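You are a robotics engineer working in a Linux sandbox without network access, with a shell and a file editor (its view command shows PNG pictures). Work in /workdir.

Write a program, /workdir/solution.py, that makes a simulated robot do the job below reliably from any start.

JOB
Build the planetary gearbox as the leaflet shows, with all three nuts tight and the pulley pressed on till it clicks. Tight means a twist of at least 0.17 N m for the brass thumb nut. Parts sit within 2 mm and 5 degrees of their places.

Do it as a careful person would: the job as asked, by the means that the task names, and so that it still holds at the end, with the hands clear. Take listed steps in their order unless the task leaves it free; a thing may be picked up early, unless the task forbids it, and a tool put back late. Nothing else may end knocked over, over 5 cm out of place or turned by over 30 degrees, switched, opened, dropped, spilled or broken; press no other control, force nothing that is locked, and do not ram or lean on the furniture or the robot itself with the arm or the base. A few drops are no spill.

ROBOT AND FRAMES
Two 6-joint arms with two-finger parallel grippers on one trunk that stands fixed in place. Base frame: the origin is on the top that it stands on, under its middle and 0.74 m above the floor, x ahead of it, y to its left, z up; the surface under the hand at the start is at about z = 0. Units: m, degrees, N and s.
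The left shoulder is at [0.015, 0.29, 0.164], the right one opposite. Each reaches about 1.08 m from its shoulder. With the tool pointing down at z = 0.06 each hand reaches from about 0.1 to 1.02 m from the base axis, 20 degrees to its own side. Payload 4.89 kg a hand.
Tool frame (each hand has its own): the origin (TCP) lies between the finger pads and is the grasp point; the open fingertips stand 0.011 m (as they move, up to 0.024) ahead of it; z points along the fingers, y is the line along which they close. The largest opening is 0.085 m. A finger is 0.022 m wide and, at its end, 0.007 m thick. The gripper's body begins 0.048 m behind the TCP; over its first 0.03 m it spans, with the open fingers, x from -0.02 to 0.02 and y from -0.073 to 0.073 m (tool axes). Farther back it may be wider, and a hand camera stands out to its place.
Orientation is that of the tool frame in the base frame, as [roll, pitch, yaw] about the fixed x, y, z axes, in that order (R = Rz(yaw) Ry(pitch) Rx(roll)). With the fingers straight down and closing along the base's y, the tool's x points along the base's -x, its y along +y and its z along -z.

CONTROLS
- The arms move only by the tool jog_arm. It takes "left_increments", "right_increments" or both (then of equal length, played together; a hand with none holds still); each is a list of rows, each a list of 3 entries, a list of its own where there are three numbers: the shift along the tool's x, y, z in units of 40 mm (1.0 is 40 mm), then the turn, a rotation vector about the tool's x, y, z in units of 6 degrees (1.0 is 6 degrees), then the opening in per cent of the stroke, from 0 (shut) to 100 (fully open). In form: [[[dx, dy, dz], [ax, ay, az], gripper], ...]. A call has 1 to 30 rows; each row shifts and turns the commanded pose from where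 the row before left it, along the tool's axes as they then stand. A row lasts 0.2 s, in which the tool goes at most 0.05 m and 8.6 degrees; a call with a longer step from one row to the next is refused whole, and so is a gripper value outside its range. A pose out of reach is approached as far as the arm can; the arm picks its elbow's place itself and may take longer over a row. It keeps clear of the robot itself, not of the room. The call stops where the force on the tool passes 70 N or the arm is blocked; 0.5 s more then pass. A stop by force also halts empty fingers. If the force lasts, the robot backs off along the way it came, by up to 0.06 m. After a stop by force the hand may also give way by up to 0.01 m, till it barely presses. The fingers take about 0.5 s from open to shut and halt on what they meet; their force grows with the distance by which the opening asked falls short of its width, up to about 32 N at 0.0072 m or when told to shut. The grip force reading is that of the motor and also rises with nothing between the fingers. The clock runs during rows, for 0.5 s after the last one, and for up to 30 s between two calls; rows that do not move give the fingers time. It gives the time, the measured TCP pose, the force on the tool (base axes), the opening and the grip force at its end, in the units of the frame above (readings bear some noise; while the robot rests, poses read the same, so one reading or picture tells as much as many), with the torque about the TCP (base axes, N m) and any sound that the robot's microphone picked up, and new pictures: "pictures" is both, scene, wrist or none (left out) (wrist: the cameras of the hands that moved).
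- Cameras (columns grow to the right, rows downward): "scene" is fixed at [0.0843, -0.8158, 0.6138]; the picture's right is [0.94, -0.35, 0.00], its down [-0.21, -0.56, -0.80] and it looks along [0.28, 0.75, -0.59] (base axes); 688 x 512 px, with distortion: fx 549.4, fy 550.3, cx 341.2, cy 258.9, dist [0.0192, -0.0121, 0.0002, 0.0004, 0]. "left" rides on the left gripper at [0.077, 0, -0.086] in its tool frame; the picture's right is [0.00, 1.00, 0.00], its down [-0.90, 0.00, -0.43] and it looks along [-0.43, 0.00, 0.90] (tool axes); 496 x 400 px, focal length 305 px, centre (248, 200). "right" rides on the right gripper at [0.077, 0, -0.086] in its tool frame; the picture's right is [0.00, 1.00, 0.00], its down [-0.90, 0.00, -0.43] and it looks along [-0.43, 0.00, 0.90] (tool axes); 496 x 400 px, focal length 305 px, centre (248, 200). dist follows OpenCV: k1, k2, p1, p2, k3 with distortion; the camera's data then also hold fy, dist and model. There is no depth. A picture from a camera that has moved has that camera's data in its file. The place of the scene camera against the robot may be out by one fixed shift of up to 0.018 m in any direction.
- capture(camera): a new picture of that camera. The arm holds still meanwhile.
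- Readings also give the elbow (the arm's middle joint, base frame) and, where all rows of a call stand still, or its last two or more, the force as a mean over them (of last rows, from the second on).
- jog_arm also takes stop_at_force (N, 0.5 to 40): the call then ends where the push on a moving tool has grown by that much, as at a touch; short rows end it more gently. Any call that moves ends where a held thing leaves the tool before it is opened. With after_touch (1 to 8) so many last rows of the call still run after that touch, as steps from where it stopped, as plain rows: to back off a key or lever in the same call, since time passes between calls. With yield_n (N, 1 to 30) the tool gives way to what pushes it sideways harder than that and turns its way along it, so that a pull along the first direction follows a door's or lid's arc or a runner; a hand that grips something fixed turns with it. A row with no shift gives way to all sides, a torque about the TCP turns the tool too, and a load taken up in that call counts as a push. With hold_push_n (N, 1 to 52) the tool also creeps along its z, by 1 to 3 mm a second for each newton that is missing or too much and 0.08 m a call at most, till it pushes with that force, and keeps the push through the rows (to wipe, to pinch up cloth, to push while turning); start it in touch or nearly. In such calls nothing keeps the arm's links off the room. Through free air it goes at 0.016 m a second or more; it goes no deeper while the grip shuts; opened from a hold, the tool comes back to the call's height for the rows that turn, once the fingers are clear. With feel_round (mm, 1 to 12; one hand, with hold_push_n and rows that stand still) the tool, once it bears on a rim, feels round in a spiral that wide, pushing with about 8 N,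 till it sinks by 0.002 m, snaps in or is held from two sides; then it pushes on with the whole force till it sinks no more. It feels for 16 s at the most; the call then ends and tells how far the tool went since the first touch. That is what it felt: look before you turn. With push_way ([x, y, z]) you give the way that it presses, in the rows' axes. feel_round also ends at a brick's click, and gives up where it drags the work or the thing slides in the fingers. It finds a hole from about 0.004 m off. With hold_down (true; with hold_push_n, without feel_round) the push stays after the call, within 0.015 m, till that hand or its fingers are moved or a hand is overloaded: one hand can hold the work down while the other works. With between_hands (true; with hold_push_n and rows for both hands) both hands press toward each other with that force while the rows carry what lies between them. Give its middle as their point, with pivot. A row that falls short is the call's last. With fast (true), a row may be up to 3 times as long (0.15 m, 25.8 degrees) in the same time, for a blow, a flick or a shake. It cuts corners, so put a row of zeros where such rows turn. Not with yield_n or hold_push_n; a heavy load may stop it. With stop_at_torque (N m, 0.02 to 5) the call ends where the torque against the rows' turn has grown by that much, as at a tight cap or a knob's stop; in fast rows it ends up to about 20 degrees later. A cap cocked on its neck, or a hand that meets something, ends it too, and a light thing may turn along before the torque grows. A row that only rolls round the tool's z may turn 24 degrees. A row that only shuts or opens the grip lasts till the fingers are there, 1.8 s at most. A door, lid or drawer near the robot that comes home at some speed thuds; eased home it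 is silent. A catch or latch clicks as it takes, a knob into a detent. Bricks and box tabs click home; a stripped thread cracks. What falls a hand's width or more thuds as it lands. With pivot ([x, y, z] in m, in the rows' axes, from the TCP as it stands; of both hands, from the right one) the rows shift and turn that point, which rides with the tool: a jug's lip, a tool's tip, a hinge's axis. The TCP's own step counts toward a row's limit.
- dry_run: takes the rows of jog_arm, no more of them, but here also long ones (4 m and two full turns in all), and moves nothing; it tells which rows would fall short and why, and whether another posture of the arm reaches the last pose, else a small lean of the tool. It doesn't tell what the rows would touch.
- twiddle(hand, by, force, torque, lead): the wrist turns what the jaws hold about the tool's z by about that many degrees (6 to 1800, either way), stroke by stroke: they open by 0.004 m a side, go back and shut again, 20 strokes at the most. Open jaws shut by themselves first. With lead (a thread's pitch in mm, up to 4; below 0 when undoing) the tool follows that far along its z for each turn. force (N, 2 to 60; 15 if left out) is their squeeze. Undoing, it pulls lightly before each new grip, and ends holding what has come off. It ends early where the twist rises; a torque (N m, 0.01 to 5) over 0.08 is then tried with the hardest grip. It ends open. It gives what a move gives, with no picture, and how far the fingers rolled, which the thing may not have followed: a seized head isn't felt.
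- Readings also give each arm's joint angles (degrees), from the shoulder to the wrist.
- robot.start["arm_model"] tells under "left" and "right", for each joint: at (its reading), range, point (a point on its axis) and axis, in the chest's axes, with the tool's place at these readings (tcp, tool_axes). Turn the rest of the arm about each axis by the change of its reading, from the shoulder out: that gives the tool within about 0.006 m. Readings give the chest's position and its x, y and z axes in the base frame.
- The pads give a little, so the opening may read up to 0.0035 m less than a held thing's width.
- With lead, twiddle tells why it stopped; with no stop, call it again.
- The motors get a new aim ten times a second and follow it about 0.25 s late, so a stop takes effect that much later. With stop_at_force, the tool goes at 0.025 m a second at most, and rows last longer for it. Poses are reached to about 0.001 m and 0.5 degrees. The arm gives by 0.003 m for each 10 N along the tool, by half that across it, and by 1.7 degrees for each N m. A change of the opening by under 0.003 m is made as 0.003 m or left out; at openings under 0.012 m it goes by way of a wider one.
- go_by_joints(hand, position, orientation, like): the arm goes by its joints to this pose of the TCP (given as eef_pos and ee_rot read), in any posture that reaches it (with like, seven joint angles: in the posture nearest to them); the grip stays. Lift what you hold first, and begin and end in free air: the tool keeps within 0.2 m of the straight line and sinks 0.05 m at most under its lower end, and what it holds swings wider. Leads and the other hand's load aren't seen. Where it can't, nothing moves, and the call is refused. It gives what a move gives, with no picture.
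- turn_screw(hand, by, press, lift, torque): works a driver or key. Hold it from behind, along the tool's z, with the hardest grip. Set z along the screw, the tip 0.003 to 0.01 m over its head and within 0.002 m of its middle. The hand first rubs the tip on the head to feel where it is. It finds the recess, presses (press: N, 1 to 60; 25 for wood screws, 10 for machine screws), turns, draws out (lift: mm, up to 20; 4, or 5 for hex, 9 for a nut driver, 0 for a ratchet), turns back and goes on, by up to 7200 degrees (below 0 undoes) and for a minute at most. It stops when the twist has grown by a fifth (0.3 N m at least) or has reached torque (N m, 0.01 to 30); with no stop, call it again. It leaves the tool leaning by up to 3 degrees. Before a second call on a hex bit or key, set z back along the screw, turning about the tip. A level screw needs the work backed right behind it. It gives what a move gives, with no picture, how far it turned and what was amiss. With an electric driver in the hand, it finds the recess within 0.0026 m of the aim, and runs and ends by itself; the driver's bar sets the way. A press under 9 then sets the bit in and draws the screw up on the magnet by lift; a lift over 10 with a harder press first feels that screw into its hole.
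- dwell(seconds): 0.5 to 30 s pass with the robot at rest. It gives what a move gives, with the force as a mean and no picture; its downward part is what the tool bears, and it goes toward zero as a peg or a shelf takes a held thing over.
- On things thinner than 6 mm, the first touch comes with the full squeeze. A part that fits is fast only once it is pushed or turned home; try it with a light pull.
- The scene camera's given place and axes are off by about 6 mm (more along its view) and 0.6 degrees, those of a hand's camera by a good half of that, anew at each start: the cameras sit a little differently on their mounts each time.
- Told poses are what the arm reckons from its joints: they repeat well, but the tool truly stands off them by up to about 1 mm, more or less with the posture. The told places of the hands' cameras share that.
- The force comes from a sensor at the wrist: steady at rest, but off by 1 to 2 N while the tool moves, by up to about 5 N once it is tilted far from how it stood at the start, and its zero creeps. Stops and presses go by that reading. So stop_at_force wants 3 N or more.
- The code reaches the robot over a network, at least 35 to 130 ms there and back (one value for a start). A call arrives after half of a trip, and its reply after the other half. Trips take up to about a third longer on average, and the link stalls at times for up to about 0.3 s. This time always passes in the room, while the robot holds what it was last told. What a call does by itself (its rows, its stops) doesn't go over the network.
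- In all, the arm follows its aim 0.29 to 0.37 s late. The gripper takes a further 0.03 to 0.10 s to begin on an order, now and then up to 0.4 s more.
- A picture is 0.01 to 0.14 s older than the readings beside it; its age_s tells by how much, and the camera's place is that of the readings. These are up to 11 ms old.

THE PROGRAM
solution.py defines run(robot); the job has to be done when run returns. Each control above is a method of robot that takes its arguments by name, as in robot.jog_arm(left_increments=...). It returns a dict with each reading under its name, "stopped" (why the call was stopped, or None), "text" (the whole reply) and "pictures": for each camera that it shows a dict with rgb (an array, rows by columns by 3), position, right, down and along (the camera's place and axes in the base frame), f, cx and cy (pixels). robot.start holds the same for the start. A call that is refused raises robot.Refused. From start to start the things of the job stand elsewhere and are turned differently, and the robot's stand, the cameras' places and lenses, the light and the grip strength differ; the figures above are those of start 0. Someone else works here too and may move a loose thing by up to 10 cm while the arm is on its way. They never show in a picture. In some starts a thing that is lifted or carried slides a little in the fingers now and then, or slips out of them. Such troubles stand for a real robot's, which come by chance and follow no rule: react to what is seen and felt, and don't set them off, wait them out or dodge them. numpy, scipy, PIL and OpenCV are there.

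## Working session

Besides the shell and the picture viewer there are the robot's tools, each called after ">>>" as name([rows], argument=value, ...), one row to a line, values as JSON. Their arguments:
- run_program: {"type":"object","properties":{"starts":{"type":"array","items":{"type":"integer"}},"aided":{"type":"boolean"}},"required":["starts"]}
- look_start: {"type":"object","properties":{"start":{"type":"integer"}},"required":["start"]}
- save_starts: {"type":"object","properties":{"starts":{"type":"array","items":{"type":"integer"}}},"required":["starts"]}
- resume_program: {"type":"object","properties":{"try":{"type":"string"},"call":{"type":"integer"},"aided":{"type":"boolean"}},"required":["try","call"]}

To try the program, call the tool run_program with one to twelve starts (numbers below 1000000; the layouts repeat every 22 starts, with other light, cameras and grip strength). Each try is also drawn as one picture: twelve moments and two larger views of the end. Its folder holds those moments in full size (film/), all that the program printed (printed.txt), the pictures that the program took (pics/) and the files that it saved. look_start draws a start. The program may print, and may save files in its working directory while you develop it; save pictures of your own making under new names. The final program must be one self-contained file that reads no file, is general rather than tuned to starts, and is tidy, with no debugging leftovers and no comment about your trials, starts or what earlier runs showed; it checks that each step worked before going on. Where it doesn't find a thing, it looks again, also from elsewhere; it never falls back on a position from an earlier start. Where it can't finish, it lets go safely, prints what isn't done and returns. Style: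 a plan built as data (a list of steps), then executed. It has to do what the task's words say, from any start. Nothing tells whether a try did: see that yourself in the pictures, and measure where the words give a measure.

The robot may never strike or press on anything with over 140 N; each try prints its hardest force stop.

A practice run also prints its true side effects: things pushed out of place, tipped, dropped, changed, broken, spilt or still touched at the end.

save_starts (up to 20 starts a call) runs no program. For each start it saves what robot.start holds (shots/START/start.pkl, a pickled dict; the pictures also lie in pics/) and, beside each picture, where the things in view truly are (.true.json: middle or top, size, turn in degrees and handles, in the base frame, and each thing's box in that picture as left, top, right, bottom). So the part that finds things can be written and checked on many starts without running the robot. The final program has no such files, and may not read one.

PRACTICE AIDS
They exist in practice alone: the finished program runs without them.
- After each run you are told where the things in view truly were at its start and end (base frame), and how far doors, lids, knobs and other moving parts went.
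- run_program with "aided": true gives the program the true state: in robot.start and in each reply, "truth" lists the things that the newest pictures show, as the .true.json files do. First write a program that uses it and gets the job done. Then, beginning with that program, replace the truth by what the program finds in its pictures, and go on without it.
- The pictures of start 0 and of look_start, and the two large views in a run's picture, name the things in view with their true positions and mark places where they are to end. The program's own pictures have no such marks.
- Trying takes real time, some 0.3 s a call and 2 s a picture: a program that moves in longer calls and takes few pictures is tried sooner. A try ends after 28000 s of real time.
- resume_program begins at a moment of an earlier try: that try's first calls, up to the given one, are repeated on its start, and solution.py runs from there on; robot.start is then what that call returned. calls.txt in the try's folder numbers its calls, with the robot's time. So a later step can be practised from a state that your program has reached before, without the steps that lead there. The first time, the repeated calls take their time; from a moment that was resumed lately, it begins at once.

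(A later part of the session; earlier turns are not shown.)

```bash
cd /workdir && cat src/p1_shapes.py src/p2_vision.py
```

```text
import itertools
from contextlib import contextmanager
from dataclasses import dataclass, replace
from functools import cache, cached_property, partial
from operator import attrgetter

import cv2
import numpy as np
from scipy.spatial import cKDTree
from scipy.spatial.transform import Rotation

# ---------------------------------------------------------------- frames (mm and degrees)

X, Y, Z = np.eye(3)
NO_POINTS = np.empty((0, 3))
inv = np.linalg.inv
norm = np.linalg.norm
score_of = attrgetter("score")


def frame(x=0.0, y=0.0, z=0.0, yaw=0.0, pitch=0.0, roll=0.0):
    pose = np.eye(4)
    pose[:3, :3] = Rotation.from_euler("xyz", [roll, pitch, yaw], degrees=True).as_matrix()
    pose[:3, 3] = x, y, z
    return pose


def nudged(pose, shift=(0, 0, 0), turn=(0, 0, 0)):
    """The pose shifted, and turned about its own origin, along the outer axes."""
    out = pose.copy()
    out[:3, :3] = Rotation.from_rotvec(np.radians(turn)).as_matrix() @ pose[:3, :3]
    out[:3, 3] += shift
    return out


def turn_of(matrix):
    return Rotation.from_matrix(matrix[:3, :3]).as_rotvec(degrees=True)


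def apply(pose, points):
    return np.asarray(points, float) @ pose[:3, :3].T + pose[:3, 3]


def wrap(angle, period=360.0):
    return (angle + period / 2) % period - period / 2


def unit(angle):
    return np.stack([np.cos(np.radians(angle)), np.sin(np.radians(angle))], -1)


def heading(vector):
    return np.degrees(np.arctan2(vector[1], vector[0]))


def yaw_of(pose):
    return heading(pose[:2, 0])


def lean_of(pose):
    return np.degrees(np.arccos(np.clip(pose[2, 2], -1, 1)))


# ---------------------------------------------------------------- shapes of the parts

def disc(radius, centre=(0, 0)):
    return np.asarray(centre) + radius * unit(np.arange(0, 360, 5.0))


def hull(*outlines):
    return cv2.convexHull(np.vstack(outlines).astype(np.float32))[:, 0].astype(float)


def box(x0, x1, y0, y1):
    return np.array([(x0, y0), (x1, y0), (x1, y1), (x0, y1)], float)


def toothed(count, *corners, start=0.0):
    """A gear's outline; corners are (radius, half width) of a tooth from root to tip."""
    flank = [(r, -np.degrees(w / r)) for r, w in corners]
    tooth = flank + [(r, -a) for r, a in reversed(flank)]
    return np.array([r * unit(start + 360 / count * k + a) for k in range(count) for r, a in tooth])


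def along(outline, spacing):
    """Evenly spread points of a closed outline, with their tangents."""
    steps = np.roll(outline, -1, 0) - outline
    lengths = norm(steps, axis=1)
    ends = np.cumsum(lengths)
    count = max(20, int(ends[-1] / spacing))
    run = (np.arange(count) + 0.5) * ends[-1] / count
    k = np.searchsorted(ends, run)
    tangents = steps[k] / lengths[k, None]
    return outline[k] + tangents * (run - ends[k] + lengths[k])[:, None], tangents


def lifted(points, z):
    return np.column_stack([points, np.full(len(points), z)])


@dataclass
class Prism:
    """An outline drawn out from low to high: added ('body'), taken away ('hole') or painted on ('mark')."""
    role: str
    outline: np.ndarray
    low: float
    high: float
    face: str = "steel"
    side: str = None
    bevel: float = 0.0


class Shape:
    """A solid made of prisms. period is the turn about z after which it looks the same (0: round);
    falls are the rolls at which it can lie when it has fallen over."""

    def __init__(self, prisms, period=0, spacing=1.5, falls=()):
        self.prisms, self.period, self.falls = prisms, period, falls
        self.radius = max(norm(p.outline, axis=1).max() for p in prisms)
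        self.height = max(p.high for p in prisms)
        self.size = np.hypot(self.radius, self.height / 2)
        self.levels = np.unique([z for p in prisms for z in (p.low, p.high)])
        self.grid = max(0.2, self.radius / 320)
        self.half = int(self.radius / self.grid) + 3
        self.slabs = np.zeros((len(self.levels) + 1, 2 * self.half, 2 * self.half), np.uint8)
        for p in prisms:
            corners = np.round((p.outline / self.grid + self.half) * 16).astype(np.int32)
            for k in np.flatnonzero((self.levels > p.low) & (self.levels <= p.high)):
                cv2.fillPoly(self.slabs[k], [corners], int(p.role == "body"), shift=4)
        self.creases = self._creases(spacing)
        self.skin = self._skin(2 * spacing)

    def holds(self, points):
        cells = np.clip(np.round(points[..., :2] / self.grid).astype(int) + self.half, 0, 2 * self.half - 1)
        return self.slabs[np.searchsorted(self.levels, points[..., 2]), cells[..., 1], cells[..., 0]] > 0

    def _creases(self, spacing):
        found = []
        for p in self.prisms:
            points, tangents = along(p.outline, spacing)
            tangents = lifted(tangents, 0)
            outward = np.cross(tangents, Z)
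            for z in {p.low, p.high}:
                rim = lifted(points, z)
                filled = sum(self.holds(rim + 2 * self.grid * a * outward + 0.2 * b * Z).astype(int)
                             for a in (-1, 1) for b in (-1, 1))
                keep = (filled % 2 == 1) | (p.role == "mark")
                found.append(np.c_[rim, tangents, rim - p.bevel * outward][keep])
        return np.vstack(found)

    def _skin(self, spacing):
        """Points spread over the surface."""
        marks = np.arange(-self.radius, self.radius, 1.5 * spacing)
        plane = np.array(list(itertools.product(marks, marks)))
        faces = [lifted(plane[self.holds(lifted(plane, z - 0.1)) != self.holds(lifted(plane, z + 0.1))], z)
                 for z in self.levels]
        walls = [lifted(along(p.outline, spacing)[0], z) for p in self.prisms if p.role != "mark"
                 for z in np.linspace(p.low, p.high, int((p.high - p.low) / spacing / 2) + 2)]
        return np.vstack(faces + walls)

    def resting(self, roll, yaw=0.0):
        """The pose in which it lies on the table at this roll, with its middle over the origin."""
        pose = frame(yaw=yaw, roll=roll)
        return nudged(pose, [*-self.height / 2 * pose[:2, 2], -apply(pose, self.skin)[:, 2].min()])

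    def edges(self, eye):
        """Rows of (point, tangent, point as it shows): creases, and round bodies' flanks as seen from eye."""
        found = [self.creases]
        for p in self.prisms:
            centre = p.outline.mean(0)
            radii = norm(p.outline - centre, axis=1)
            away = norm(eye[:2] - centre)
            if p.role == "body" and np.ptp(radii) < 1e-6 and len(radii) > 4 and away > 1.5 * radii[0]:
                levels = np.arange(p.low + 1.5, p.high - 1, 1.5)
                for sign in (-1, 1):
                    angle = heading(eye[:2] - centre) + sign * np.degrees(np.arccos(radii[0] / away))
                    line = np.c_[np.tile(centre + (radii[0] + 0.3) * unit(angle), (len(levels), 1)), levels]
                    found.append(np.c_[line, np.tile(Z, (len(levels), 1)), line - np.r_[0.3 * unit(angle), 0]])
        return np.vstack(found)


STUD_CIRCLE, PIN_CIRCLE = 54.0, 27.0
STUD_ANGLES, PIN_ANGLES = (90, 210, 330), (30, 150, 270)
STUDS = [tuple(STUD_CIRCLE * unit(a)) for a in STUD_ANGLES]
PIN_HOLES = [tuple(PIN_CIRCLE * unit(a)) for a in PIN_ANGLES]
FLANGE = hull(disc(51), *[disc(8.5, c) for c in STUDS])
RING_TEETH, PLANET_TEETH, SUN_TEETH = 42, 15, 12
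LEAFLET_SLOPE = 63.0


def bearing(outer, inner, height, seal, paint):
    return Shape([Prism("body", disc(outer), 0, height, "steel", "mirror"),
                  *[Prism("mark", disc(r), z, z, face) for z in (0, height)
                    for r, face in zip(seal, (paint, "steel"))],
                  Prism("hole", disc(inner), 0, height, "mirror")], falls=(90,))


SHAPES = {
    "housing": Shape([Prism("body", FLANGE, 0, 29.3, "dark", "mirror"),
                      Prism("hole", disc(42.2), 13.6, 29.3, "dark"),
                      Prism("hole", disc(21.4), 7.5, 13.6, "dark"),
                      Prism("hole", disc(15), 0, 7.5, "mirror"),
                      *[Prism("body", disc(2.8, c), 29.3, 69, "steel", "mirror", 0.4) for c in STUDS]], 120, 3),
    "large bearing": bearing(21, 10, 12, (18, 13), "dark"),
    "carrier": Shape([Prism("body", disc(10), 0, 21, "steel", "mirror"),
                      Prism("body", hull(*[disc(9, c) for c in PIN_HOLES]), 21, 29, "steel", "mirror"),
                      *[Prism("hole", disc(4.15, c), 23, 29, "mirror") for c in PIN_HOLES],
                      Prism("body", disc(4.05), 29, 42),
                      Prism("body", disc(5), 29, 41.05)], 120, falls=(-57, -143)),
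    "pin": Shape([Prism("body", disc(3.05), 0, 30, "steel", "mirror"),
                  Prism("body", disc(4), 0.95, 29.05, "steel", "mirror")], 0, 0.8, (90,)),
    "ring gear": Shape([Prism("body", FLANGE, 0, 14, "steel", "mirror"),
                        Prism("hole", toothed(RING_TEETH, (40.8, 2.6), (42.6, 1.8), (44.1, 1.0), start=90),
                              0, 14, "open"),
                        *[Prism("hole", disc(3.1, c), 0, 14, "mirror") for c in STUDS]], 120, 2.5),
    "planet gear": Shape([Prism("body", toothed(PLANET_TEETH, (12.7, 1.5), (16.3, 0.6)), 0, 12, "brass"),
                          Prism("body", disc(9), 12, 22, "brass"),
                          Prism("hole", disc(4.1), 0, 22, "brass")], 24, 1.2, (90, 125, 180)),
    "sun gear": Shape([Prism("body", toothed(SUN_TEETH, (10, 1.6), (13.4, 0.5)), 0, 12, "dark", "mirror"),
                       Prism("body", disc(6), 12, 45.5, "steel", "mirror"),
                       Prism("body", disc(5), 45.5, 59, "steel", "mirror", 0.6)], 30, 1.2, (100,)),
    "cover": Shape([Prism("body", FLANGE, 0, 18, "blue"),
                    *[Prism("hole", disc(3.25, c), 0, 18, "blue") for c in STUDS],
                    Prism("body", disc(21), 18, 28, "blue"),
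                    Prism("hole", disc(16.2), 22, 28, "blue"),
                    Prism("hole", disc(8), 0, 22, "mirror")], 120, 2.5),
    "thumb nut": Shape([Prism("body", disc(6.5), 0, 5, "brass"),
                        Prism("body", disc(10.9), 5, 14, "brass", bevel=0.4),
                        Prism("hole", disc(3.05), 0, 14, "brass")], falls=(44, 90, 180)),
    "small bearing": bearing(16, 6, 10, (13.5, 8.7), "red"),
    "pulley": Shape([Prism("body", disc(17), 0, 1, "mirror"),
                     Prism("body", disc(15.2), 1, 15, "steel", "mirror"),
                     Prism("body", disc(17), 15, 16),
                     Prism("hole", disc(5.05), 0, 16, "mirror")], falls=(90,)),
    "shaft rest": Shape([Prism("body", box(-85, 85, -22, 22), 0, 22)], 180, 3),
    "leaflet": Shape([Prism("body", box(0, 297, -210, 210), -1, 0)], 360, 5),
    "leaflet foot": Shape([Prism("body", box(3, 193, -210, 210), 0, 1)], 360, 8),
    "stand": Shape([Prism("body", disc(50), 0, 25), Prism("body", disc(41), 25, 78),
                    Prism("body", box(-125, 79, -31, 31), 78, 103), Prism("body", disc(20, (-8, 0)), 103, 190),
                    Prism("body", disc(35, (-35, 0)), 190, 380)], 360, 3),
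}
SAME_BOTH_ENDS = ("large bearing", "pin", "small bearing", "pulley")


@dataclass(eq=False)
class Thing:
    """A thing at its pose; detail is in pixels to the millimetre of the picture in which it was found.
    A sided thing has two ends that look alike but have turned out to differ."""
    kind: str
    pose: np.ndarray
    score: float = 0.0
    detail: float = 0.0
    sided: bool = False

    @property
    def shape(self):
        return SHAPES[self.kind]

    @property
    def middle(self):
        return apply(self.pose, [0, 0, self.shape.height / 2])

    @property
    def skin(self):
        return apply(self.pose, self.shape.skin)

    def at(self, pose):
        return replace(self, pose=pose)

    def turned_over(self):
        return self.at(self.pose @ frame(z=self.shape.height, roll=180))

    def covers(self, point):
        """Whether the point lies over the thing, or so near its middle that nothing else can stand there."""
        inside = cv2.pointPolygonTest(np.float32(hull(self.skin[:, :2])), point[:2].tolist(), True)
        return inside > -2 or norm((point - self.middle)[:2]) < 12

    def sinks_into(self, other):
        """Whether much of it would lie within the other."""
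        core = self.middle + 0.85 * (self.skin - self.middle)
        core = core[self.shape.holds(apply(inv(self.pose), core))]
        return other.shape.holds(apply(inv(other.pose), core)).mean() > 0.15

    def excludes(self, other):
        """Whether the two cannot both be where they were seen."""
        small, large = sorted((self, other), key=lambda thing: thing.shape.radius)
        if large.kind == "ring gear" and norm((small.middle - large.middle)[:2]) + small.shape.radius < 42:
            return False
        return large.covers(small.middle) or small.covers(large.middle)


def finger_reach(gap):
    """How far the fingertips stand ahead of the TCP at this opening."""
    return np.sqrt(56.6 ** 2 - (gap / 2 - 5.4) ** 2) - 31.9


def finger_blocks(gap):
    """Boxes (x0, x1, y0, y1, z0, z1) in the tool frame that enclose pad, finger and linkage on either side."""
    tip, face = finger_reach(gap), gap / 2
    half = [(11, face, face + 6.5, tip - 38, tip),
            (8, face + 6.5, face + 13, tip - 40, tip - 6),
            (15, face - 1, face + 22, tip - 55, tip - 37),
            (19, min(face, 6), face + 31, tip - 75, tip - 46),
            (19, 6, 58 + face * 0.36, -92, tip - 46 - max(0, 24 - face))]
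    return [(-x, x, *sorted((s * y0, s * y1)), z0, z1) for s in (-1, 1) for x, y0, y1, z0, z1 in half]


# ---------------------------------------------------------------- measuring in pictures

RAY = np.r_[0.7, 1.1, 1.6, np.arange(2.2, 30, 1.0), np.arange(30, 110, 2.0)]
ON_TABLE = (8, 8, 0, 0, 0, 8)

# How much a pixel speaks for a surface if it looks like: mat, light, dark, brass, blue, red.
SURFACES = {"open": (0, 0, 0, 0, 0, 0),
            "steel": (-1, 1, 0.1, -1, -1, -0.3),
            "mirror": (-0.05, 0.45, 0.5, -0.2, -0.2, -0.2),
            "dark": (-0.7, 0.25, 1, -1, -1, -1),
            "brass": (-1, 0, 0.3, 1, -1, 0),
            "blue": (-1, -0.7, 0.3, -1, 1, -1),
            "red": (-1, -0.2, -0.3, -0.3, -1, 1.5)}
LABELS = {name: k + 1 for k, name in enumerate(SURFACES)}


def ramp(values, low, high):
    return np.clip((values - low) / (high - low), 0, 1)


def grown(mask, pixels):
    return cv2.distanceTransform((mask == 0).astype(np.uint8), cv2.DIST_L2, 5) <= pixels + 0.5


class View:
    """A hand camera's picture, with the pose of the tool and the camera's mount on it."""

    def __init__(self, picture, tool, mount, gap):
        self.picture, self.rgb, self.tool, self.mount, self.gap = picture, picture["rgb"], tool, mount, gap
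        self.focal, self.centre = picture["f"], np.array([picture["cx"], picture["cy"]]) - 0.5
        self.tones = cv2.GaussianBlur(np.sqrt(self.rgb.astype(np.float32) * 255), (0, 0), 0.6)
        dx, dy = (cv2.Sobel(self.tones, -1, *d) / 8 for d in ((1, 0), (0, 1)))
        self.tensor = np.dstack([(dx * dx).sum(2), (dx * dy).sum(2), (dy * dy).sum(2)])
< truncated lines 341-536 >
...-------------------------------------- finding things in pictures

WORK_AREA = np.array([(-60, -560), (650, 560)])


@cache
def attitudes(kind):
    """The poses, by roll, in which a thing of this kind may lie."""
    shape = SHAPES[kind]
    upright = np.arange(0, shape.period, 8) if shape.period > 100 else [0]
    return {roll: [shape.resting(roll, yaw) for yaw in (np.arange(0, 360, 15) if roll % 180 else upright)]
            for roll in (0, *shape.falls)}


def best_match(view, gains, centre, extent, kind, poses):
    """Slides the kind's picture in these poses over the pixels within extent of centre; gives the best gain and
    the thing that has it."""
    shape, centre = SHAPES[kind], np.round(centre).astype(int)
    radius = 1.3 * shape.size * view.detail(view.ground(centre, shape.height / 2)[0])
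    shrink = max(1, int(radius / 18))
    half = int(radius / shrink) + 2
    slack = (extent // shrink + half // 2 + 1).astype(int)
    corner = centre - (half + slack) * shrink
    window = np.float32([[1, 0, -corner[0]], [0, 1, -corner[1]]]), tuple((2 * (half + slack) * shrink).tolist())
    maps, best = {}, (-np.inf, None)
    for pose in poses:
        level = apply(pose, [0, 0, shape.height / 2])[2]
        anchor = view.ground(centre, level)[0] * [1, 1, 0]
        labels = view.paint(Thing(kind, nudged(pose, anchor)), centre - half * shrink, (2 * half, 2 * half), 1 / shrink)
        total = np.zeros(2 * slack[::-1] + 1, np.float32)
        for label in np.unique(labels[labels > 0]):
            if label not in maps:
                maps[label] = cv2.resize(cv2.warpAffine(gains[label - 1], *window), None, fx=1 / shrink, fy=1 / shrink,
                                         interpolation=cv2.INTER_AREA)
            total += cv2.matchTemplate(maps[label], (labels == label).astype(np.float32), cv2.TM_CCORR)
        _, gain, _, peak = cv2.minMaxLoc(total)
        if gain * shrink ** 2 > best[0]:
            place = view.ground(centre + (peak - slack) * shrink, level)[0] * [1, 1, 0]
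            best = gain * shrink ** 2, Thing(kind, nudged(pose, place), detail=view.detail(place))
    return best


def refined(thing, view, others=()):
    """The thing with its edges laid on the picture's, and with the score of that."""
    period = thing.shape.period
    turns = np.arange(-15, 15, 1.5 if period > 100 else 3) if period else (0,)
    thing = search(thing, view, spread((3, 3), step=0.75 if period > 100 else 0.5), turns, others)
    thing, = fit([thing], [view], others=others, reaches=(5, 3, 2, 1.5, 1.5) if period > 100 else (2, 1.5, 1.5))
    return replace(thing, score=edge_score(thing, view, others))


def way_up(thing, view, before):
    """The thing as it is or on its other end: as it was before if it is sided, else as the edges tell."""
    if before.sided:
        ends = (replace(end, sided=True) for end in (thing, thing.turned_over()))
        return max(ends, key=lambda end: end.pose[:3, 2] @ before.pose[:3, 2])
    if 180 not in thing.shape.falls or 5 < lean_of(thing.pose) < 175:
        return thing
    return max(thing, refined(thing.turned_over(), view), key=partial(edge_total, view=view))


def relocate(thing, view, reach, others=()):
    """An upright flanged part, found again within about that reach of where it was thought to be."""
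    poses = [frame(z=thing.pose[2, 3], yaw=yaw_of(thing.pose) + turn) for turn in range(-56, 60, 8)]
    for distance in (reach, 0):
        extent = np.full(2, distance * view.detail(thing.middle))
        thing = best_match(view, view.gains, view.project(thing.middle), extent, thing.kind, poses)[1]
    return refined(thing, view, others)


def identify(view, gains, blob, kinds):
    """The thing that explains a blob best, or None."""
    pixels = np.argwhere(blob)[:, ::-1]
    centre, extent = (pixels.min(0) + pixels.max(0)) / 2, np.ptp(pixels, axis=0) / 2
    square = view.detail(view.ground(centre)[0]) ** 2
    evidence = dict(zip(SURFACES, np.maximum(gains[:, blob], 0).sum(1) / square))
    matches = []
    for kind in kinds:
        shape = SHAPES[kind]
        if 0.15 < max(evidence[p.face] for p in shape.prisms if p.role == "body") / shape.radius ** 2 \
                and blob.sum() / square < 12 * shape.radius * max(shape.radius, shape.height):
            matches += [best_match(view, gains, centre, extent, kind, poses) for poses in attitudes(kind).values()]
    top = max([gain for gain, _ in matches], default=0)
    rated = []
    for gain, thing in sorted(matches, key=lambda m: -m[0])[:5]:
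        if gain > max(0.7 * top, 3):
            thing = refined(thing, view)
            labels = view.paint(thing)
            gain = sum(gains[k - 1][labels == k].sum() for k in LABELS.values())
            rated.append((gain / top + thing.score + 0.08 * (lean_of(thing.pose) < 5), thing))
    return max(rated, key=lambda r: r[0])[1] if rated else None


def detect(view, kinds, known=()):
    """The things of these kinds that stand wholly in view, apart from the known ones."""
    free = view.clear.copy()
    for thing in known:
        free &= ~grown(view.paint(thing) > 0, 3 + 4 * view.detail(thing.pose[:3, 3]))
    ground = view.ground(np.indices(free.shape)[::-1].reshape(2, -1).T)[:, :2]
    free &= ((WORK_AREA[0] < ground) & (ground < WORK_AREA[1])).all(1).reshape(free.shape)
    gains, left = view.gains * free, free & (view.looks[..., 0] < 0.6)
    found = []
    for _ in range(40):
        count, blobs, stats, _ = cv2.connectedComponentsWithStats(left.astype(np.uint8))
        if count < 2 or stats[1:, 4].max() < 8:
            break
        blob = blobs == 1 + stats[1:, 4].argmax()
        thing = identify(view, gains, blob, kinds)
        covered = grown(view.paint(thing) > LABELS["open"], 2 + 3 * thing.detail) if thing else blob
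        whole = thing and view.share_shown(thing) >= 0.9
        if thing is None or thing.score < (0.3 if whole else 0.6) or not (covered & blob).any():
            covered |= blob
        elif whole:
            found.append(thing)
        left &= ~covered
        gains *= ~covered
    return found


def is_gone(thing, view):
    """Whether the view shows bare mat where the thing should be."""
    solid = view.paint(thing) > 0
    near = grown(solid, 6 * view.detail(thing.middle))
    if not solid.any() or view.share_shown(thing) < 0.95:
        return False
    return (near & (view.looks[..., 0] < 0.7)).sum() < 0.1 * solid.sum()


def in_fingers(expected, view):
    """The part that the fingers hold, and whether it is still as they took it or has slid or swung."""
    tool, wide, spin = view.tool, float(expected.shape.radius > 30), 3 * bool(expected.shape.period)
    pads = tool @ frame(z=finger_reach(view.gap) - 4)
    aside = apply(inv(tool), expected.middle)[1]

    def slid(swing, sag, play, depth):
        swung = expected.at(pads @ frame(pitch=swing, roll=sag * np.sign(aside)) @ inv(pads) @ expected.pose)
        return search(swung, view, spread((play, depth), (tool[:3, 0], swung.pose[:3, 2])) - depth * swung.pose[:3, 2])

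    rating = partial(likeness, view=view)
    kept, = fit([slid(0, 0, 1.5, 0)], [view], (1, 1, wide, wide, wide, spin))
    guesses = [slid(0, 0, 1, 10)]
    if edge_score(kept, view) < 0.5:
        turns = itertools.product(range(-45, 46, 3), range(0, 19, 2) if abs(aside) > 20 else [0])
        guesses += sorted((slid(swing, sag, 2, 10) for swing, sag in turns), key=rating)[-4:]
    moved = max((fit([guess], [view], (1, 1, 1, 2, 2, spin))[0] for guess in guesses), key=rating)
    LOG("held", fmt(inv(tool) @ expected.pose), "best", fmt(inv(tool) @ kept.pose), "other", fmt(inv(tool) @ moved.pose), np.round([edge_score(kept, view), edge_score(moved, view)], 2), round(rating(moved) - rating(kept), 2))  #D
    lead = rating(moved) - rating(kept) + 0.04 * norm(kept.middle - expected.middle)
    if lead > 0.11 and norm(moved.skin - expected.skin, axis=1).max() > 3:
        return moved, False
    return kept if edge_score(kept, view) > 0.42 else expected, True


def changes(kind, view, before, motion):
    """For each pixel, how far it speaks for a part of this kind that an earlier view from the same place did not
    show; motion leads back to then."""
    corners = np.float32(box(100, 400, 50, 250))
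    warp = cv2.getPerspectiveTransform(np.float32(before.project(apply(motion, view.ground(corners, 40)))), corners)
    old, was_mat = (cv2.warpPerspective(image, warp, view.clear.shape[::-1])
                    for image in (before.tones, before.looks[..., 0]))
    old *= np.median(view.tones[view.clear] / (old[view.clear] + 1e-3), axis=0)
    near = np.ones((3, 3))
    beyond = np.maximum(view.tones - cv2.dilate(old, near), cv2.erode(old, near) - view.tones).max(2)
    alike = view.gains[[LABELS[face] - 1 for p in SHAPES[kind].prisms for face in (p.face, p.side) if face]].max(0)
    new = ramp(beyond - 3 * view.grain, 2, 12) * ramp(alike, 0.2, 0.45)
    return (new * (1 + 2 * was_mat) - 0.4 - 2 * view.looks[..., 0]) * view.clear


def any_attitude(kind):
    """Poses, with its middle at the origin, that cover all the ways in which a part may have come to rest."""
    shape = SHAPES[kind]
    step, steepest = (8, 72) if shape.radius > 50 else (15, 90 if kind in SAME_BOTH_ENDS else 180)
    spins = np.arange(0, shape.period or 1, 10)
    for tilt in range(0, steepest + 1, step):
        for bearing in np.linspace(0, 360, int(360 / step * unit(tilt)[1]) + 1, endpoint=False):
            yield from (frame(yaw=bearing, roll=tilt) @ frame(z=-shape.height / 2, yaw=spin) for spin in spins)


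def overlap(thing, view, change, shifts):
    """For each shift of the thing, how many changed pixels of the view it covers."""
    scale = min(1.0, 24 / thing.shape.size / view.detail(thing.middle))
    outline = view.paint(thing, view.project(thing.middle) + 0.5 - 32.5 / scale, (65, 65), scale) > LABELS["open"]
    gains = cv2.resize(change, None, fx=scale, fy=scale, interpolation=cv2.INTER_AREA)
    totals = cv2.filter2D(gains, -1, np.float32(outline), borderType=cv2.BORDER_CONSTANT)
    pixels = np.float32((view.project(thing.middle + shifts) + 0.5) * scale - 0.5)[None]
    return cv2.remap(totals, pixels, None, cv2.INTER_LINEAR)[0] / scale ** 2


def find_stray(kind, views, changed, built):
    """The part that has fallen on or against the gearbox, or None; changed is what the first views show anew."""
    shape, gearbox = SHAPES[kind], cKDTree(np.vstack([solid.skin for solid in built]))
    centre, cube = built[0].middle, spread((1, 1, 1), (X, Y, Z), 1 / 6)
    places = spread((90, 90, 51), (X, Y, Z), 3) + [*centre[:2], 54]
    votes = np.min([view.sample(cv2.GaussianBlur(ramp(change, 0, 0.6), (0, 0), 0.6 * shape.size * view.detail(centre)),
                                view.project(places)) for view, change in zip(views, changed)], axis=0)
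    LOG("stray votes", votes.max().round(2), places[votes.argmax()].round())  #D
    if votes.max() < 0.04:
        return None

    def placed(pose):
        for reach in (shape.size + 8, shape.size / 4 + 2):
            thing = Thing(kind, nudged(pose, -min(apply(pose, shape.skin)[:, 2].min(), 0) * Z))
            shifts = reach * cube[reach * cube[:, 2] > -2 - thing.skin[:, 2].min()]
            gains = sum(overlap(thing, view, change, shifts) for view, change in zip(views, changed))
            pose = nudged(thing.pose, shifts[gains.argmax()])
        return Thing(kind, pose, gains.max())

    def settled(thing):
        for reaches in ((6, 4, 3, 2), (3, 2, 1.5)):
            thing, = fit([thing], views, (4, 4, 4, 10, 10, 10), built, reaches)
            thing = search(thing, views[0], np.zeros((1, 3)), np.arange(-15, 15, 1.5) if shape.period else (0,), built)
        possible = thing.skin[:, 2].min() > -3 and not any(map(thing.sinks_into, built))
        return replace(thing, score=possible * rating(thing))

    def rating(thing):
        return np.mean([likeness(thing, view, built) for view in views])

    guesses = sorted((placed(nudged(pose, places[votes.argmax()])) for pose in any_attitude(kind)), key=score_of)
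    guesses = sorted(guesses[-150:], key=lambda guess: guess.score / max(guesses[-1].score, 1) + rating(guess))
    best = max(map(settled, guesses[-25:]), key=score_of)
    for turn in (6, 3):
        tilted = (best.at(nudged(best.pose, turn=turn * axis)) for axis in (X, Y, Z, -X, -Y, -Z))
        best = max(best, *map(settled, tilted), key=score_of)
    LOG("stray", fmt(best.pose), best.middle.round(1), round(lean_of(best.pose)), round(best.score, 2))  #D
    return best if best.score > 0.33 and gearbox.query(best.skin)[0].min() < 7 else None


def find_leaflet(views):
    """The leaflet and its foot, by the lower edge and the sides with which it stands out from the mat."""
    def rim(inset):
        return [(inset, y, 0) for y in np.linspace(-200, 200, 15)] + \
               [(x, side * (210 - inset), 0) for x in (15, 30, 50, 70, 90) for side in (-1, 1)]

    sheet = frame(470, pitch=-LEAFLET_SLOPE)
    for reaches, step, turns in (((160, 320), 8, range(-20, 21, 2)), ((12, 12), 2, np.arange(-3, 3.1, 0.5))):
        points, shifts = np.array(rim(step) + rim(40) + rim(-step)), spread(reaches, step=step)
        wanted, rated = np.repeat([-1, -1, 1], len(points) // 3), []
        for turn in turns:
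            pose = nudged(sheet, turn=turn * Z)
            places = apply(pose, points) + shifts[:, None]
            votes = np.hstack([v.sample((v.looks[..., 0] - 0.5) * v.clear, v.project(places)) * wanted for v in views])
            scores = np.minimum(votes, 4 * votes).sum(1)
            rated.append((scores.max(), nudged(pose, shifts[scores.argmax()])))
        sheet = max(rated, key=lambda r: r[0])[1]
    return Thing("leaflet", sheet), Thing("leaflet foot", sheet @ frame(pitch=LEAFLET_SLOPE))


def find_mount(part, views):
    """The camera's place on the hand, from views of a large part from all sides; None if they do not agree."""
    sightings = [relocate(part, view, 20) for view in views]
    x, y, *slip = np.linalg.lstsq(np.vstack([np.c_[np.eye(2), -view.tool[:2, :2]] for view in views]),
                                  np.concatenate([thing.middle[:2] for thing in sightings]), rcond=None)[0]
    for view in views:
        view.mount = nudged(view.mount, [*slip, 0])
    part = part.at(frame(x, y, 0, yaw_of(max(sightings, key=score_of).pose)))
    for reaches in ((8, 6, 4, 3, 2), (3, 2, 1.5, 1.5)):
        part = max((part.at(part.pose @ frame(yaw=turn)) for turn in np.arange(-9, 10, 1.5)),
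                   key=lambda thing: sum(edge_score(thing, view) for view in views))
        part, = fit([part], views, reaches=reaches, mount_freedom=(5, 5, 5, 1, 1, 1))
    LOG("calibration", part.kind, fmt(part.pose), fmt(views[0].mount), np.round([edge_score(part, v) for v in views], 2))  #D
    return views[0].mount if min(edge_score(part, view) for view in views) > 0.45 else None
```

```bash
cd /workdir && sed -n 34,232p src/p2_vision.py; cat src/p3_arm.py
```

```text
        self.grain = np.sqrt(np.median(self.tensor[..., 0] + self.tensor[..., 2]))
        fingers = np.zeros(self.rgb.shape[:2], np.uint8)
        for x0, x1, y0, y1, z0, z1 in finger_blocks(gap):
            corners = list(itertools.product((x0, x1), (y0, y1), (max(z0, -70), z1)))
            cv2.fillConvexPoly(fingers, hull(self.project(corners, inv(mount))).astype(np.int32), 1)
        self.clear = np.pad(~grown(fingers, 3)[4:-4, 4:-4], 4)

    @property
    def camera(self):
        return self.tool @ self.mount

    def project(self, points, seen=None):
        """Pixels of points; seen takes them to the camera's frame (from the base frame if left out)."""
        local = apply(inv(self.camera) if seen is None else seen, points)
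        return self.centre + self.focal * local[..., :2] / np.maximum(local[..., 2:], 1.0)

    def ground(self, pixels, z=0.0):
        """Where the rays through pixels meet the level z."""
        camera = self.camera
        rays = lifted((np.atleast_2d(pixels) - self.centre) / self.focal, 1) @ camera[:3, :3].T
        return camera[:3, 3] + rays * (z - camera[2, 3]) / np.minimum(rays[:, 2:], -0.02)

    def detail(self, point):
        """Pixels to the millimetre at that point."""
        return self.focal / max(apply(inv(self.camera), point)[2], 100.0)

    def sample(self, image, pixels):
        cells = np.clip(np.round(pixels).astype(int), 0, np.array(self.clear.shape[::-1]) - 1)
        return image[cells[..., 1], cells[..., 0]]

    def share_shown(self, thing):
        return self.sample(self.clear, self.project(thing.skin)).mean()

    @cached_property
    def looks(self):
        """For each pixel, how far it looks like mat, light, dark, brass, blue and red."""
        logs = np.log(cv2.GaussianBlur(self.rgb.astype(np.float32), (0, 0), 0.7) + 8)
        colour = np.dstack([logs[..., 0] - logs[..., 1], logs[..., 2] - logs[..., 1], logs.mean(2)])
        greenness = -(colour[..., 0] + colour[..., 1]) - abs(colour[..., 0] - colour[..., 1]) / 2
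        mat = (self.clear & (greenness > np.percentile(greenness[self.clear], 85) - 0.1)).astype(np.float32)
        for width in (15, 6):
            small = cv2.resize(np.dstack([colour * mat[..., None], mat]), None, fx=0.25, fy=0.25,
                               interpolation=cv2.INTER_AREA)
            around = cv2.GaussianBlur(small, (0, 0), width) + 0.02 * small.mean((0, 1))
            mat_colour = cv2.resize(around[..., :3] / around[..., 3:], mat.shape[::-1])
            red, blue, light = np.moveaxis(colour - mat_colour, 2, 0)
            grey, warm = 4.3 * red + 3.2 * blue, 0.6 * red - 0.8 * blue
            brass = ramp(np.minimum(warm - 0.08, -0.03 - blue), 0, 0.12)
            shares = [brass, ramp(-warm, 0.12, 0.25), ramp(red, 0.28, 0.42) * (1 - brass)]
            plain = np.clip(1 - sum(shares), 0, 1)
            other = plain * np.maximum(ramp(grey, 0.2, 0.6), ramp(-light, 0.8, 1.2))
            dark = ramp(-light, 0.15, 0.55)
            mat = ((plain - other > 0.9) & self.clear).astype(np.float32)
        return np.dstack([plain - other, other * (1 - dark), other * dark, *shares]).astype(np.float32)

    @property
    def gains(self):
        """For each kind of surface, how much each pixel speaks for it."""
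        return np.moveaxis(self.looks @ np.float32(list(SURFACES.values())).T, 2, 0) * self.clear

    def paint(self, thing, corner=(0, 0), size=None, scale=1.0):
        """The thing's surfaces as labels, in a window of the picture; only steep sides mirror the mat."""
        canvas = np.zeros(self.clear.shape if size is None else size[::-1], np.uint8)
        seen = inv(self.camera) @ thing.pose
        from_above = inv(seen)[2, 3] > thing.shape.height / 2
        prisms, steep = thing.shape.prisms, abs(thing.pose[2, 2]) > 0.5
        if not from_above:
            bodies = [p for p in prisms if p.role == "body"]
            prisms = bodies[::-1] + [p for p in prisms if p.role != "body" and p.low == 0]
        for p in prisms:
            far, near = (((self.project(lifted(p.outline, z), seen) - corner + 0.5) * scale - 0.5) * 16
                         for z in ((p.low, p.high) if from_above else (p.high, p.low)))
            if p.role == "body":
                cv2.fillConvexPoly(canvas, np.int32(hull(far, near)), LABELS[steep and p.side or p.face], shift=4)
            if p.high > 0 or not from_above:
                cv2.fillPoly(canvas, [near.astype(np.int32)], LABELS[p.face], shift=4)
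            if p.face == "open":
                through = cv2.fillPoly(np.zeros_like(canvas), [far.astype(np.int32)], 1, shift=4)
                canvas[(canvas == LABELS["open"]) & (through == 0)] = LABELS["mirror"]
        return canvas

    def edges(self, thing, others=()):
        """The thing's edge points that are in sight, with their pixels and the normals there."""
        seen = inv(self.camera) @ thing.pose
        eye = inv(seen)[:3, 3]
        rows = thing.shape.edges(eye)
        rows = rows[self.sample(self.clear, self.project(rows[:, 6:], seen))]
        for solid in [thing, *others]:
            toward = eye - rows[:, :3]
            rays = rows[:, None, :3] + RAY[:, None] * (toward / norm(toward, axis=1)[:, None])[:, None]
            rows = rows[~solid.shape.holds(apply(inv(solid.pose) @ thing.pose, rays)).any(1)]
        pixels = self.project(rows[:, 6:], seen)
        run = self.project(rows[:, 6:] + 0.1 * rows[:, 3:6], seen) - pixels
        normals = run[:, ::-1] * [1, -1] / np.maximum(norm(run, axis=1), 1e-9)[:, None]
        return apply(thing.pose, rows[:, 6:]), pixels, normals

    def support(self, pixels, normals):
        """How well each pixel lies on an edge with that normal, from 0 to 1."""
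        grid = pixels.reshape(-1, len(normals), 2).astype(np.float32)
        xx, xy, yy = np.moveaxis(cv2.remap(self.tensor, grid, None, cv2.INTER_LINEAR), 2, 0)
        nx, ny = normals.T
        across = np.maximum(xx * nx * nx + 2 * xy * nx * ny + yy * ny * ny, 0)
        strength = np.maximum(np.sqrt(across) - np.sqrt(np.maximum(xx + yy - across, 0)), 0)
        return strength / (strength + 3 + 2 * self.grain)

    def nearest_edges(self, pixels, normals, reach):
        """The edge found along each normal within reach pixels, with a weight."""
        steps = np.arange(-reach - 1, reach + 1.01, 0.25)
        lines = pixels[:, None] + steps[:, None] * normals[:, None]
        tangents = normals[:, None, ::-1] * [1, -1]
        profile = sum(cv2.remap(self.tones, (lines + k * tangents).astype(np.float32), None, cv2.INTER_CUBIC)
                      for k in (-1, 0, 1)) / 3
        slope, steps = norm(profile[:, 6:] - profile[:, :-6], axis=2) / 1.5, steps[4:-4]
        left, mid, right = slope[:, :-2], slope[:, 1:-1], slope[:, 2:]
        peaks = mid * ((mid >= left) & (mid > right))
        best = np.arange(len(pixels)), (np.sqrt(peaks) * np.exp(-(steps / reach) ** 2)).argmax(1)
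        bend = np.minimum(left[best] - 2 * mid[best] + right[best], -1e-6)
        offset = steps[best[1]] + np.clip(0.125 * (left[best] - right[best]) / bend, -0.25, 0.25)
        return pixels + offset[:, None] * normals, peaks[best] ** 2 / (peaks[best] ** 2 + (4 + 3 * self.grain) ** 2)


def edge_score(thing, view, others=()):
    _, pixels, normals = view.edges(thing, others)
    return view.support(pixels, normals).mean() if len(pixels) >= 12 else 0.0


def likeness(thing, view, others=()):
    """The edge score, less what so few edge points as are in sight may have by chance."""
    _, pixels, normals = view.edges(thing, others)
    return view.support(pixels, normals).mean() - len(pixels) ** -0.5 if len(pixels) >= 12 else 0.0


def edge_total(thing, view):
    """The support of all the edge points in sight, less what each may have by chance."""
    _, pixels, normals = view.edges(thing)
    return (view.support(pixels, normals) - 0.22).sum() if len(pixels) >= 12 else 0.0


def spread(reaches, axes=(X, Y), step=0.5):
    """A grid of shifts along the axes."""
    marks = [np.arange(-reach, reach + step / 2, step) for reach in reaches]
    return np.array(list(itertools.product(*marks))) @ np.array(axes)


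def search(thing, view, shifts, turns=(0,), others=()):
    """The thing at the best of the poses that these shifts and turns about its own axis give."""
    best = 0.0, thing
    for turn in turns:
        turned = thing.at(thing.pose @ frame(yaw=turn))
        points, _, normals = view.edges(turned, others)
        if len(points) >= 12:
            scores = view.support(view.project(points + shifts[:, None]), normals).mean(1)
            if scores.max() > best[0]:
                best = scores.max(), thing.at(nudged(turned.pose, shifts[scores.argmax()]))
    return best[1]


def fit(group, views, freedom=ON_TABLE, others=(), reaches=(3, 2, 1.5, 1.5), mount_freedom=(0,) * 6):
    """Lays the edges of a rigid group of things on those in the views, and gives the group so moved. Freedom is
    the expected error, as three shifts and three turns. With mount_freedom the views' mount is corrected as well."""
    sigma = np.array([*freedom, *mount_freedom], float)
    free = np.flatnonzero(sigma)
    mount, pivot, change = views[0].mount, frame(*group[0].middle), np.zeros(12)

    def motion(x):
        return nudged(pivot, x[:3], x[3:6]) @ inv(pivot)

    def misfit(x, matches):
        seen_from, moved = mount @ nudged(np.eye(4), x[6:9], x[9:]), motion(x) @ inv(motion(change))
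        return np.concatenate([((view.project(points, inv(view.tool @ seen_from) @ moved) - found) * normals).sum(1)
                               for view, points, normals, found, _ in matches])

    for reach in reaches:
        placed, matches = [thing.at(motion(change) @ thing.pose) for thing in group], []
        for view, thing in itertools.product(views, placed):
            points, pixels, normals = view.edges(thing, [*others, *(t for t in placed if t is not thing)])
            if len(points) >= 12:
                matches.append((view, points, normals, *view.nearest_edges(pixels, normals, reach)))
        if not matches:
            break
        trust = np.concatenate([m[-1] for m in matches])
        base = misfit(change, matches)
        slopes = np.array([(misfit(change + 0.01 * np.eye(12)[k], matches) - base) / 0.01 for k in free]).T
        step = np.zeros(len(free))
        for _ in range(5):
            weighted = slopes.T * trust / (1 + ((base + slopes @ step) / (0.3 * reach)) ** 2)
            step = -np.linalg.solve(weighted @ slopes + np.diag(sigma[free] ** -2.0),
                                    weighted @ base + change[free] / sigma[free] ** 2)
        change[free] += step
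        if any(mount_freedom):
            for view in views:
                view.mount = mount @ nudged(np.eye(4), change[6:9], change[9:])
    return [thing.at(motion(change) @ thing.pose) for thing in group]


# ---------------------------------------------------------------- finding things in pictures

WORK_AREA = np.array([(-60, -560), (650, 560)])

# ---------------------------------------------------------------- the arms

STROKE = 85.3
WRIST = 242.0
HAND_BLOCKS = [(-28, 28, -42, 42, -98, -48), (-38, 38, -38, 38, -200, -98), (-54, 102, -20, 20, -120, -80),
               (-58, 58, -58, 58, -300, -185)]


class Trouble(Exception):
    """Something went wrong that another look or another try may mend."""


class Impasse(Exception):
    """The job cannot go on."""


def tool_down(x, y, z, yaw, pitch=0.0):
    return frame(x, y, z, yaw, pitch, 180)


def raised(pose, height):
    return nudged(pose, [0, 0, height])


def at_height(pose, z):
    return raised(pose, z - pose[2, 3])


def between(start, end, share):
    whole = inv(start) @ end
    return start @ nudged(np.eye(4), share * whole[:3, 3], share * turn_of(whole))


def lowest(tool, blocks):
    """The height of the lowest corner of boxes that ride on the tool."""
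    return tool[2, 3] + (np.reshape(blocks, (-1, 3, 2)) * tool[2, :3, None]).min(2).sum(1).min()


class Arm:
    """One arm with its gripper and camera."""

    def __init__(self, robot, side, readings):
        self.robot, self.side, self.readings = robot, side, readings
        self.base = np.array(robot.start["arm_model"][side]["point"][0][:2]) * 1000
        self.sign = np.sign(self.base[1])
        self.opening = min(self.gap, STROKE)
        self.clicked = False
        self.mount = frame(77, 0, -86, pitch=-25.5) @ frame(yaw=90)

    def read(self, name):
        return np.array(self.readings[f"{self.side}_{name}"], float)

    @property
    def tool(self):
        roll, pitch, yaw = self.read("ee_rot")
        return frame(*self.read("eef_pos") * 1000, yaw, pitch, roll)

    @property
    def gap(self):
        return float(self.read("grip_width")) * 1000

    def plane(self, out):
        """The heading of the arm's plane when its wrist stands at out from the base."""
        return heading(out) + self.sign * np.degrees(np.arcsin(127 / max(norm(out), 130)))

    def polar(self, pose):
        """The pose as (the wrist's distance and bearing from the base, height, wrist turn, lean out, lean across)."""
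        out = apply(pose, [0, 0, -WRIST])[:2] - self.base
        local = frame(yaw=-self.plane(out))[:3, :3] @ pose[:3, :3] @ frame(roll=180)[:3, :3]
        lean_out, lean_across, turn = Rotation.from_matrix(local).as_euler("YXZ", degrees=True)
        bearing = wrap(heading(out) + 60 * self.sign) - 60 * self.sign
        return np.array([norm(out), bearing, pose[2, 3], wrap(turn - 180), lean_out, lean_across])

    def pose_at(self, radius, bearing, z, turn, lean_out, lean_across):
        out = radius * unit(bearing)
        pose = frame(yaw=self.plane(out), pitch=lean_out) @ frame(roll=lean_across) @ tool_down(0, 0, 0, turn + 180)
        pose[:3, 3] = *(self.base + out + WRIST * pose[:2, 2]), z
        return pose

    def sweep(self, start, end, step=44.0):
        """Poses from start to end round the arm's base, without swinging out far or winding the wrist past its stop."""
        a, b = self.polar(start), self.polar(end)
        probe = [self.pose_at(*q) for q in np.linspace(a, b, 11)]
        moves = [inv(p) @ q for p, q in zip(probe, probe[1:])]
        count = int(10 * max(max(norm(m[:3, 3]) / step, norm(turn_of(m)) / 8) for m in moves)) + 1
        poses, farthest = [self.pose_at(*q) for q in np.linspace(a, b, count + 1)[1:]], max(start[0, 3], end[0, 3], 420)
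        return [nudged(pose, min(farthest - pose[0, 3], 0) * X) for pose in poses]

    def ease(self, places):
        """How far the places lie inside the part of the table where this arm can work straight down."""
        return np.minimum(322 - abs(norm(places[..., :2] - self.base, axis=-1) - 577), self.own_side(places))

    def own_side(self, places):
        """How far the places lie short of those at which the arm would come up against the stand."""
        return 0.75 * (np.clip(0.8 * (places[..., 0] - 50), 0, 190) + self.sign * places[..., 1])

    def suits(self, pose):
        """Whether this arm takes the pose with ease."""
        radius, _, _, turn, _, _ = self.polar(pose)
        return 255 < radius < 900 and abs(turn) < 150 and self.own_side(pose[:3, 3]) > 0

    def overlook(self, point, height=250.0):
        """A pose from which the camera has the point and its surroundings in view."""
        out = point[:2] - self.base
        out *= np.clip(norm(out), 270, 850) / norm(out)
        return tool_down(*self.base + out, height, self.plane(out) + 180)

    def clearance(self, tool, gap, points, load=None):
        """How far hand, wrist and load keep from the points and from the table, with the tool at this pose."""
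        across = np.r_[unit(self.plane(apply(tool, [0, 0, -WRIST])[:2] - self.base) + 90), 0] @ tool[:3, :3]
        knuckle = -WRIST * Z - 100 * np.cross(Z, across) / norm(across[:2])
        blocks = finger_blocks(gap) + HAND_BLOCKS
        blocks += [np.c_[c - 55, c + 55].ravel() for c in (knuckle, knuckle + 120 * self.sign * across)]
        if load is not None:
            blocks += [np.c_[load.skin.min(0), load.skin.max(0)].ravel()]
        low, high = np.array(blocks)[:, ::2], np.array(blocks)[:, 1::2]
        local = apply(inv(tool), points)
        local = local[((local > low.min(0) - 30) & (local < high.max(0) + 30)).all(1)][:, None]
        apart = norm(np.maximum(np.maximum(low - local, local - high), 0), axis=2).min(initial=30)
        return apart, lowest(tool, blocks)

    def room(self, tool, gap, points):
        """How far the hand keeps from the points at this pose; 0 if the pose is too low or does not suit the arm."""
        apart, above = self.clearance(tool, gap, points) if self.suits(tool) else (0, 0)
        return apart * (above > 0.3)

    def rows(self, poses, step, turn):
        """Rows for jog_arm that lead through the poses."""
        stations = [self.tool]
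        for pose in poses:
            start = stations[-1]
            whole = inv(start) @ pose
            count = int(max(norm(whole[:3, 3]) / step, norm(turn_of(whole)) / turn)) + 1
            stations += [between(start, pose, (k + 1) / count) for k in range(count)]
        moves = [inv(a) @ b for a, b in zip(stations, stations[1:])]
        return [[(m[:3, 3] / 40).tolist(), (turn_of(m) / 6).tolist(), self.opening / STROKE * 100] for m in moves]

    def call(self, control, **arguments):
        reply = getattr(self.robot, control)(**arguments)
        self.readings.update(reply)
        self.clicked |= "snap" in reply["text"] or "click" in reply["text"]
        return reply

    def jog(self, *poses, step=48.0, turn=8.4, rest=1, **options):
        """Moves through the poses and stands still for some rows; gives the robot's last reply."""
        rows = self.rows(poses, step, turn) + [[[0, 0, 0], [0, 0, 0], self.opening / STROKE * 100]] * rest
        while True:
            batch, rows = rows[:30], rows[30:]
            extras = {name: value for name, value in options.items() if name != "pictures" or not rows}
            reply = self.call("jog_arm", **{f"{self.side}_increments": batch}, **extras)
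            if reply["stopped"] or not rows:
                return reply

    def move(self, *poses, **options):
        """Moves through free air; where the tool does not get to the end, it goes back the way it came and draws
        back a little farther."""
        way = [self.tool, *poses]
        reply = self.jog(*poses, **options)
        if reply["stopped"]:
            raise Trouble(f"the {self.side} arm was stopped: {reply['stopped']}")
        left = [norm((self.tool - pose)[:3, 3]) + 1.5 * norm(turn_of(inv(self.tool) @ pose)) for pose in way]
        if left[-1] > 10:
            LOG("short", fmt(self.tool), fmt(way[-1]), self.read("joint angles"), [l for l in reply["text"].split("\n") if "row" in l])  #D
            self.jog(*way[np.argmin(left)::-1], way[0] @ frame(z=-20), step=30)
            raise Trouble(f"the {self.side} arm fell short")
        return reply

    def settle(self, pose):
        """Takes up what the joints' play has left over of the way to the pose."""
        for _ in range(2):
            if norm((self.tool - pose)[:2, 3]) > 0.4:
                self.move(pose)

    def reaches(self, pose):
        """Whether the arm can get to the pose from where it stands, and straight up from it, with some to spare."""
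        tight = nudged(pose, [*4 * unit(heading(self.base - pose[:2, 3])), 0])
        way = self.sweep(self.tool, raised(pose, 100))[::-6][::-1] + [raised(tight, z) for z in (70, 45, 20, 0)]
        try:
            reply = self.robot.dry_run(**{f"{self.side}_increments": self.rows(way, 400, 90)})
        except self.robot.Refused:
            return False
        return "every row is in reach" in reply["text"]

    def grip(self, opening):
        self.opening = float(np.clip(opening, 0, STROKE))
        self.jog()

    def look(self, *poses, **options):
        """Moves through the poses, comes to rest and takes a picture."""
        reply = self.move(*poses, rest=4 if poses else 1, pictures="wrist", **options)
        return View(reply["pictures"][self.side], self.tool, self.mount, self.gap)
```

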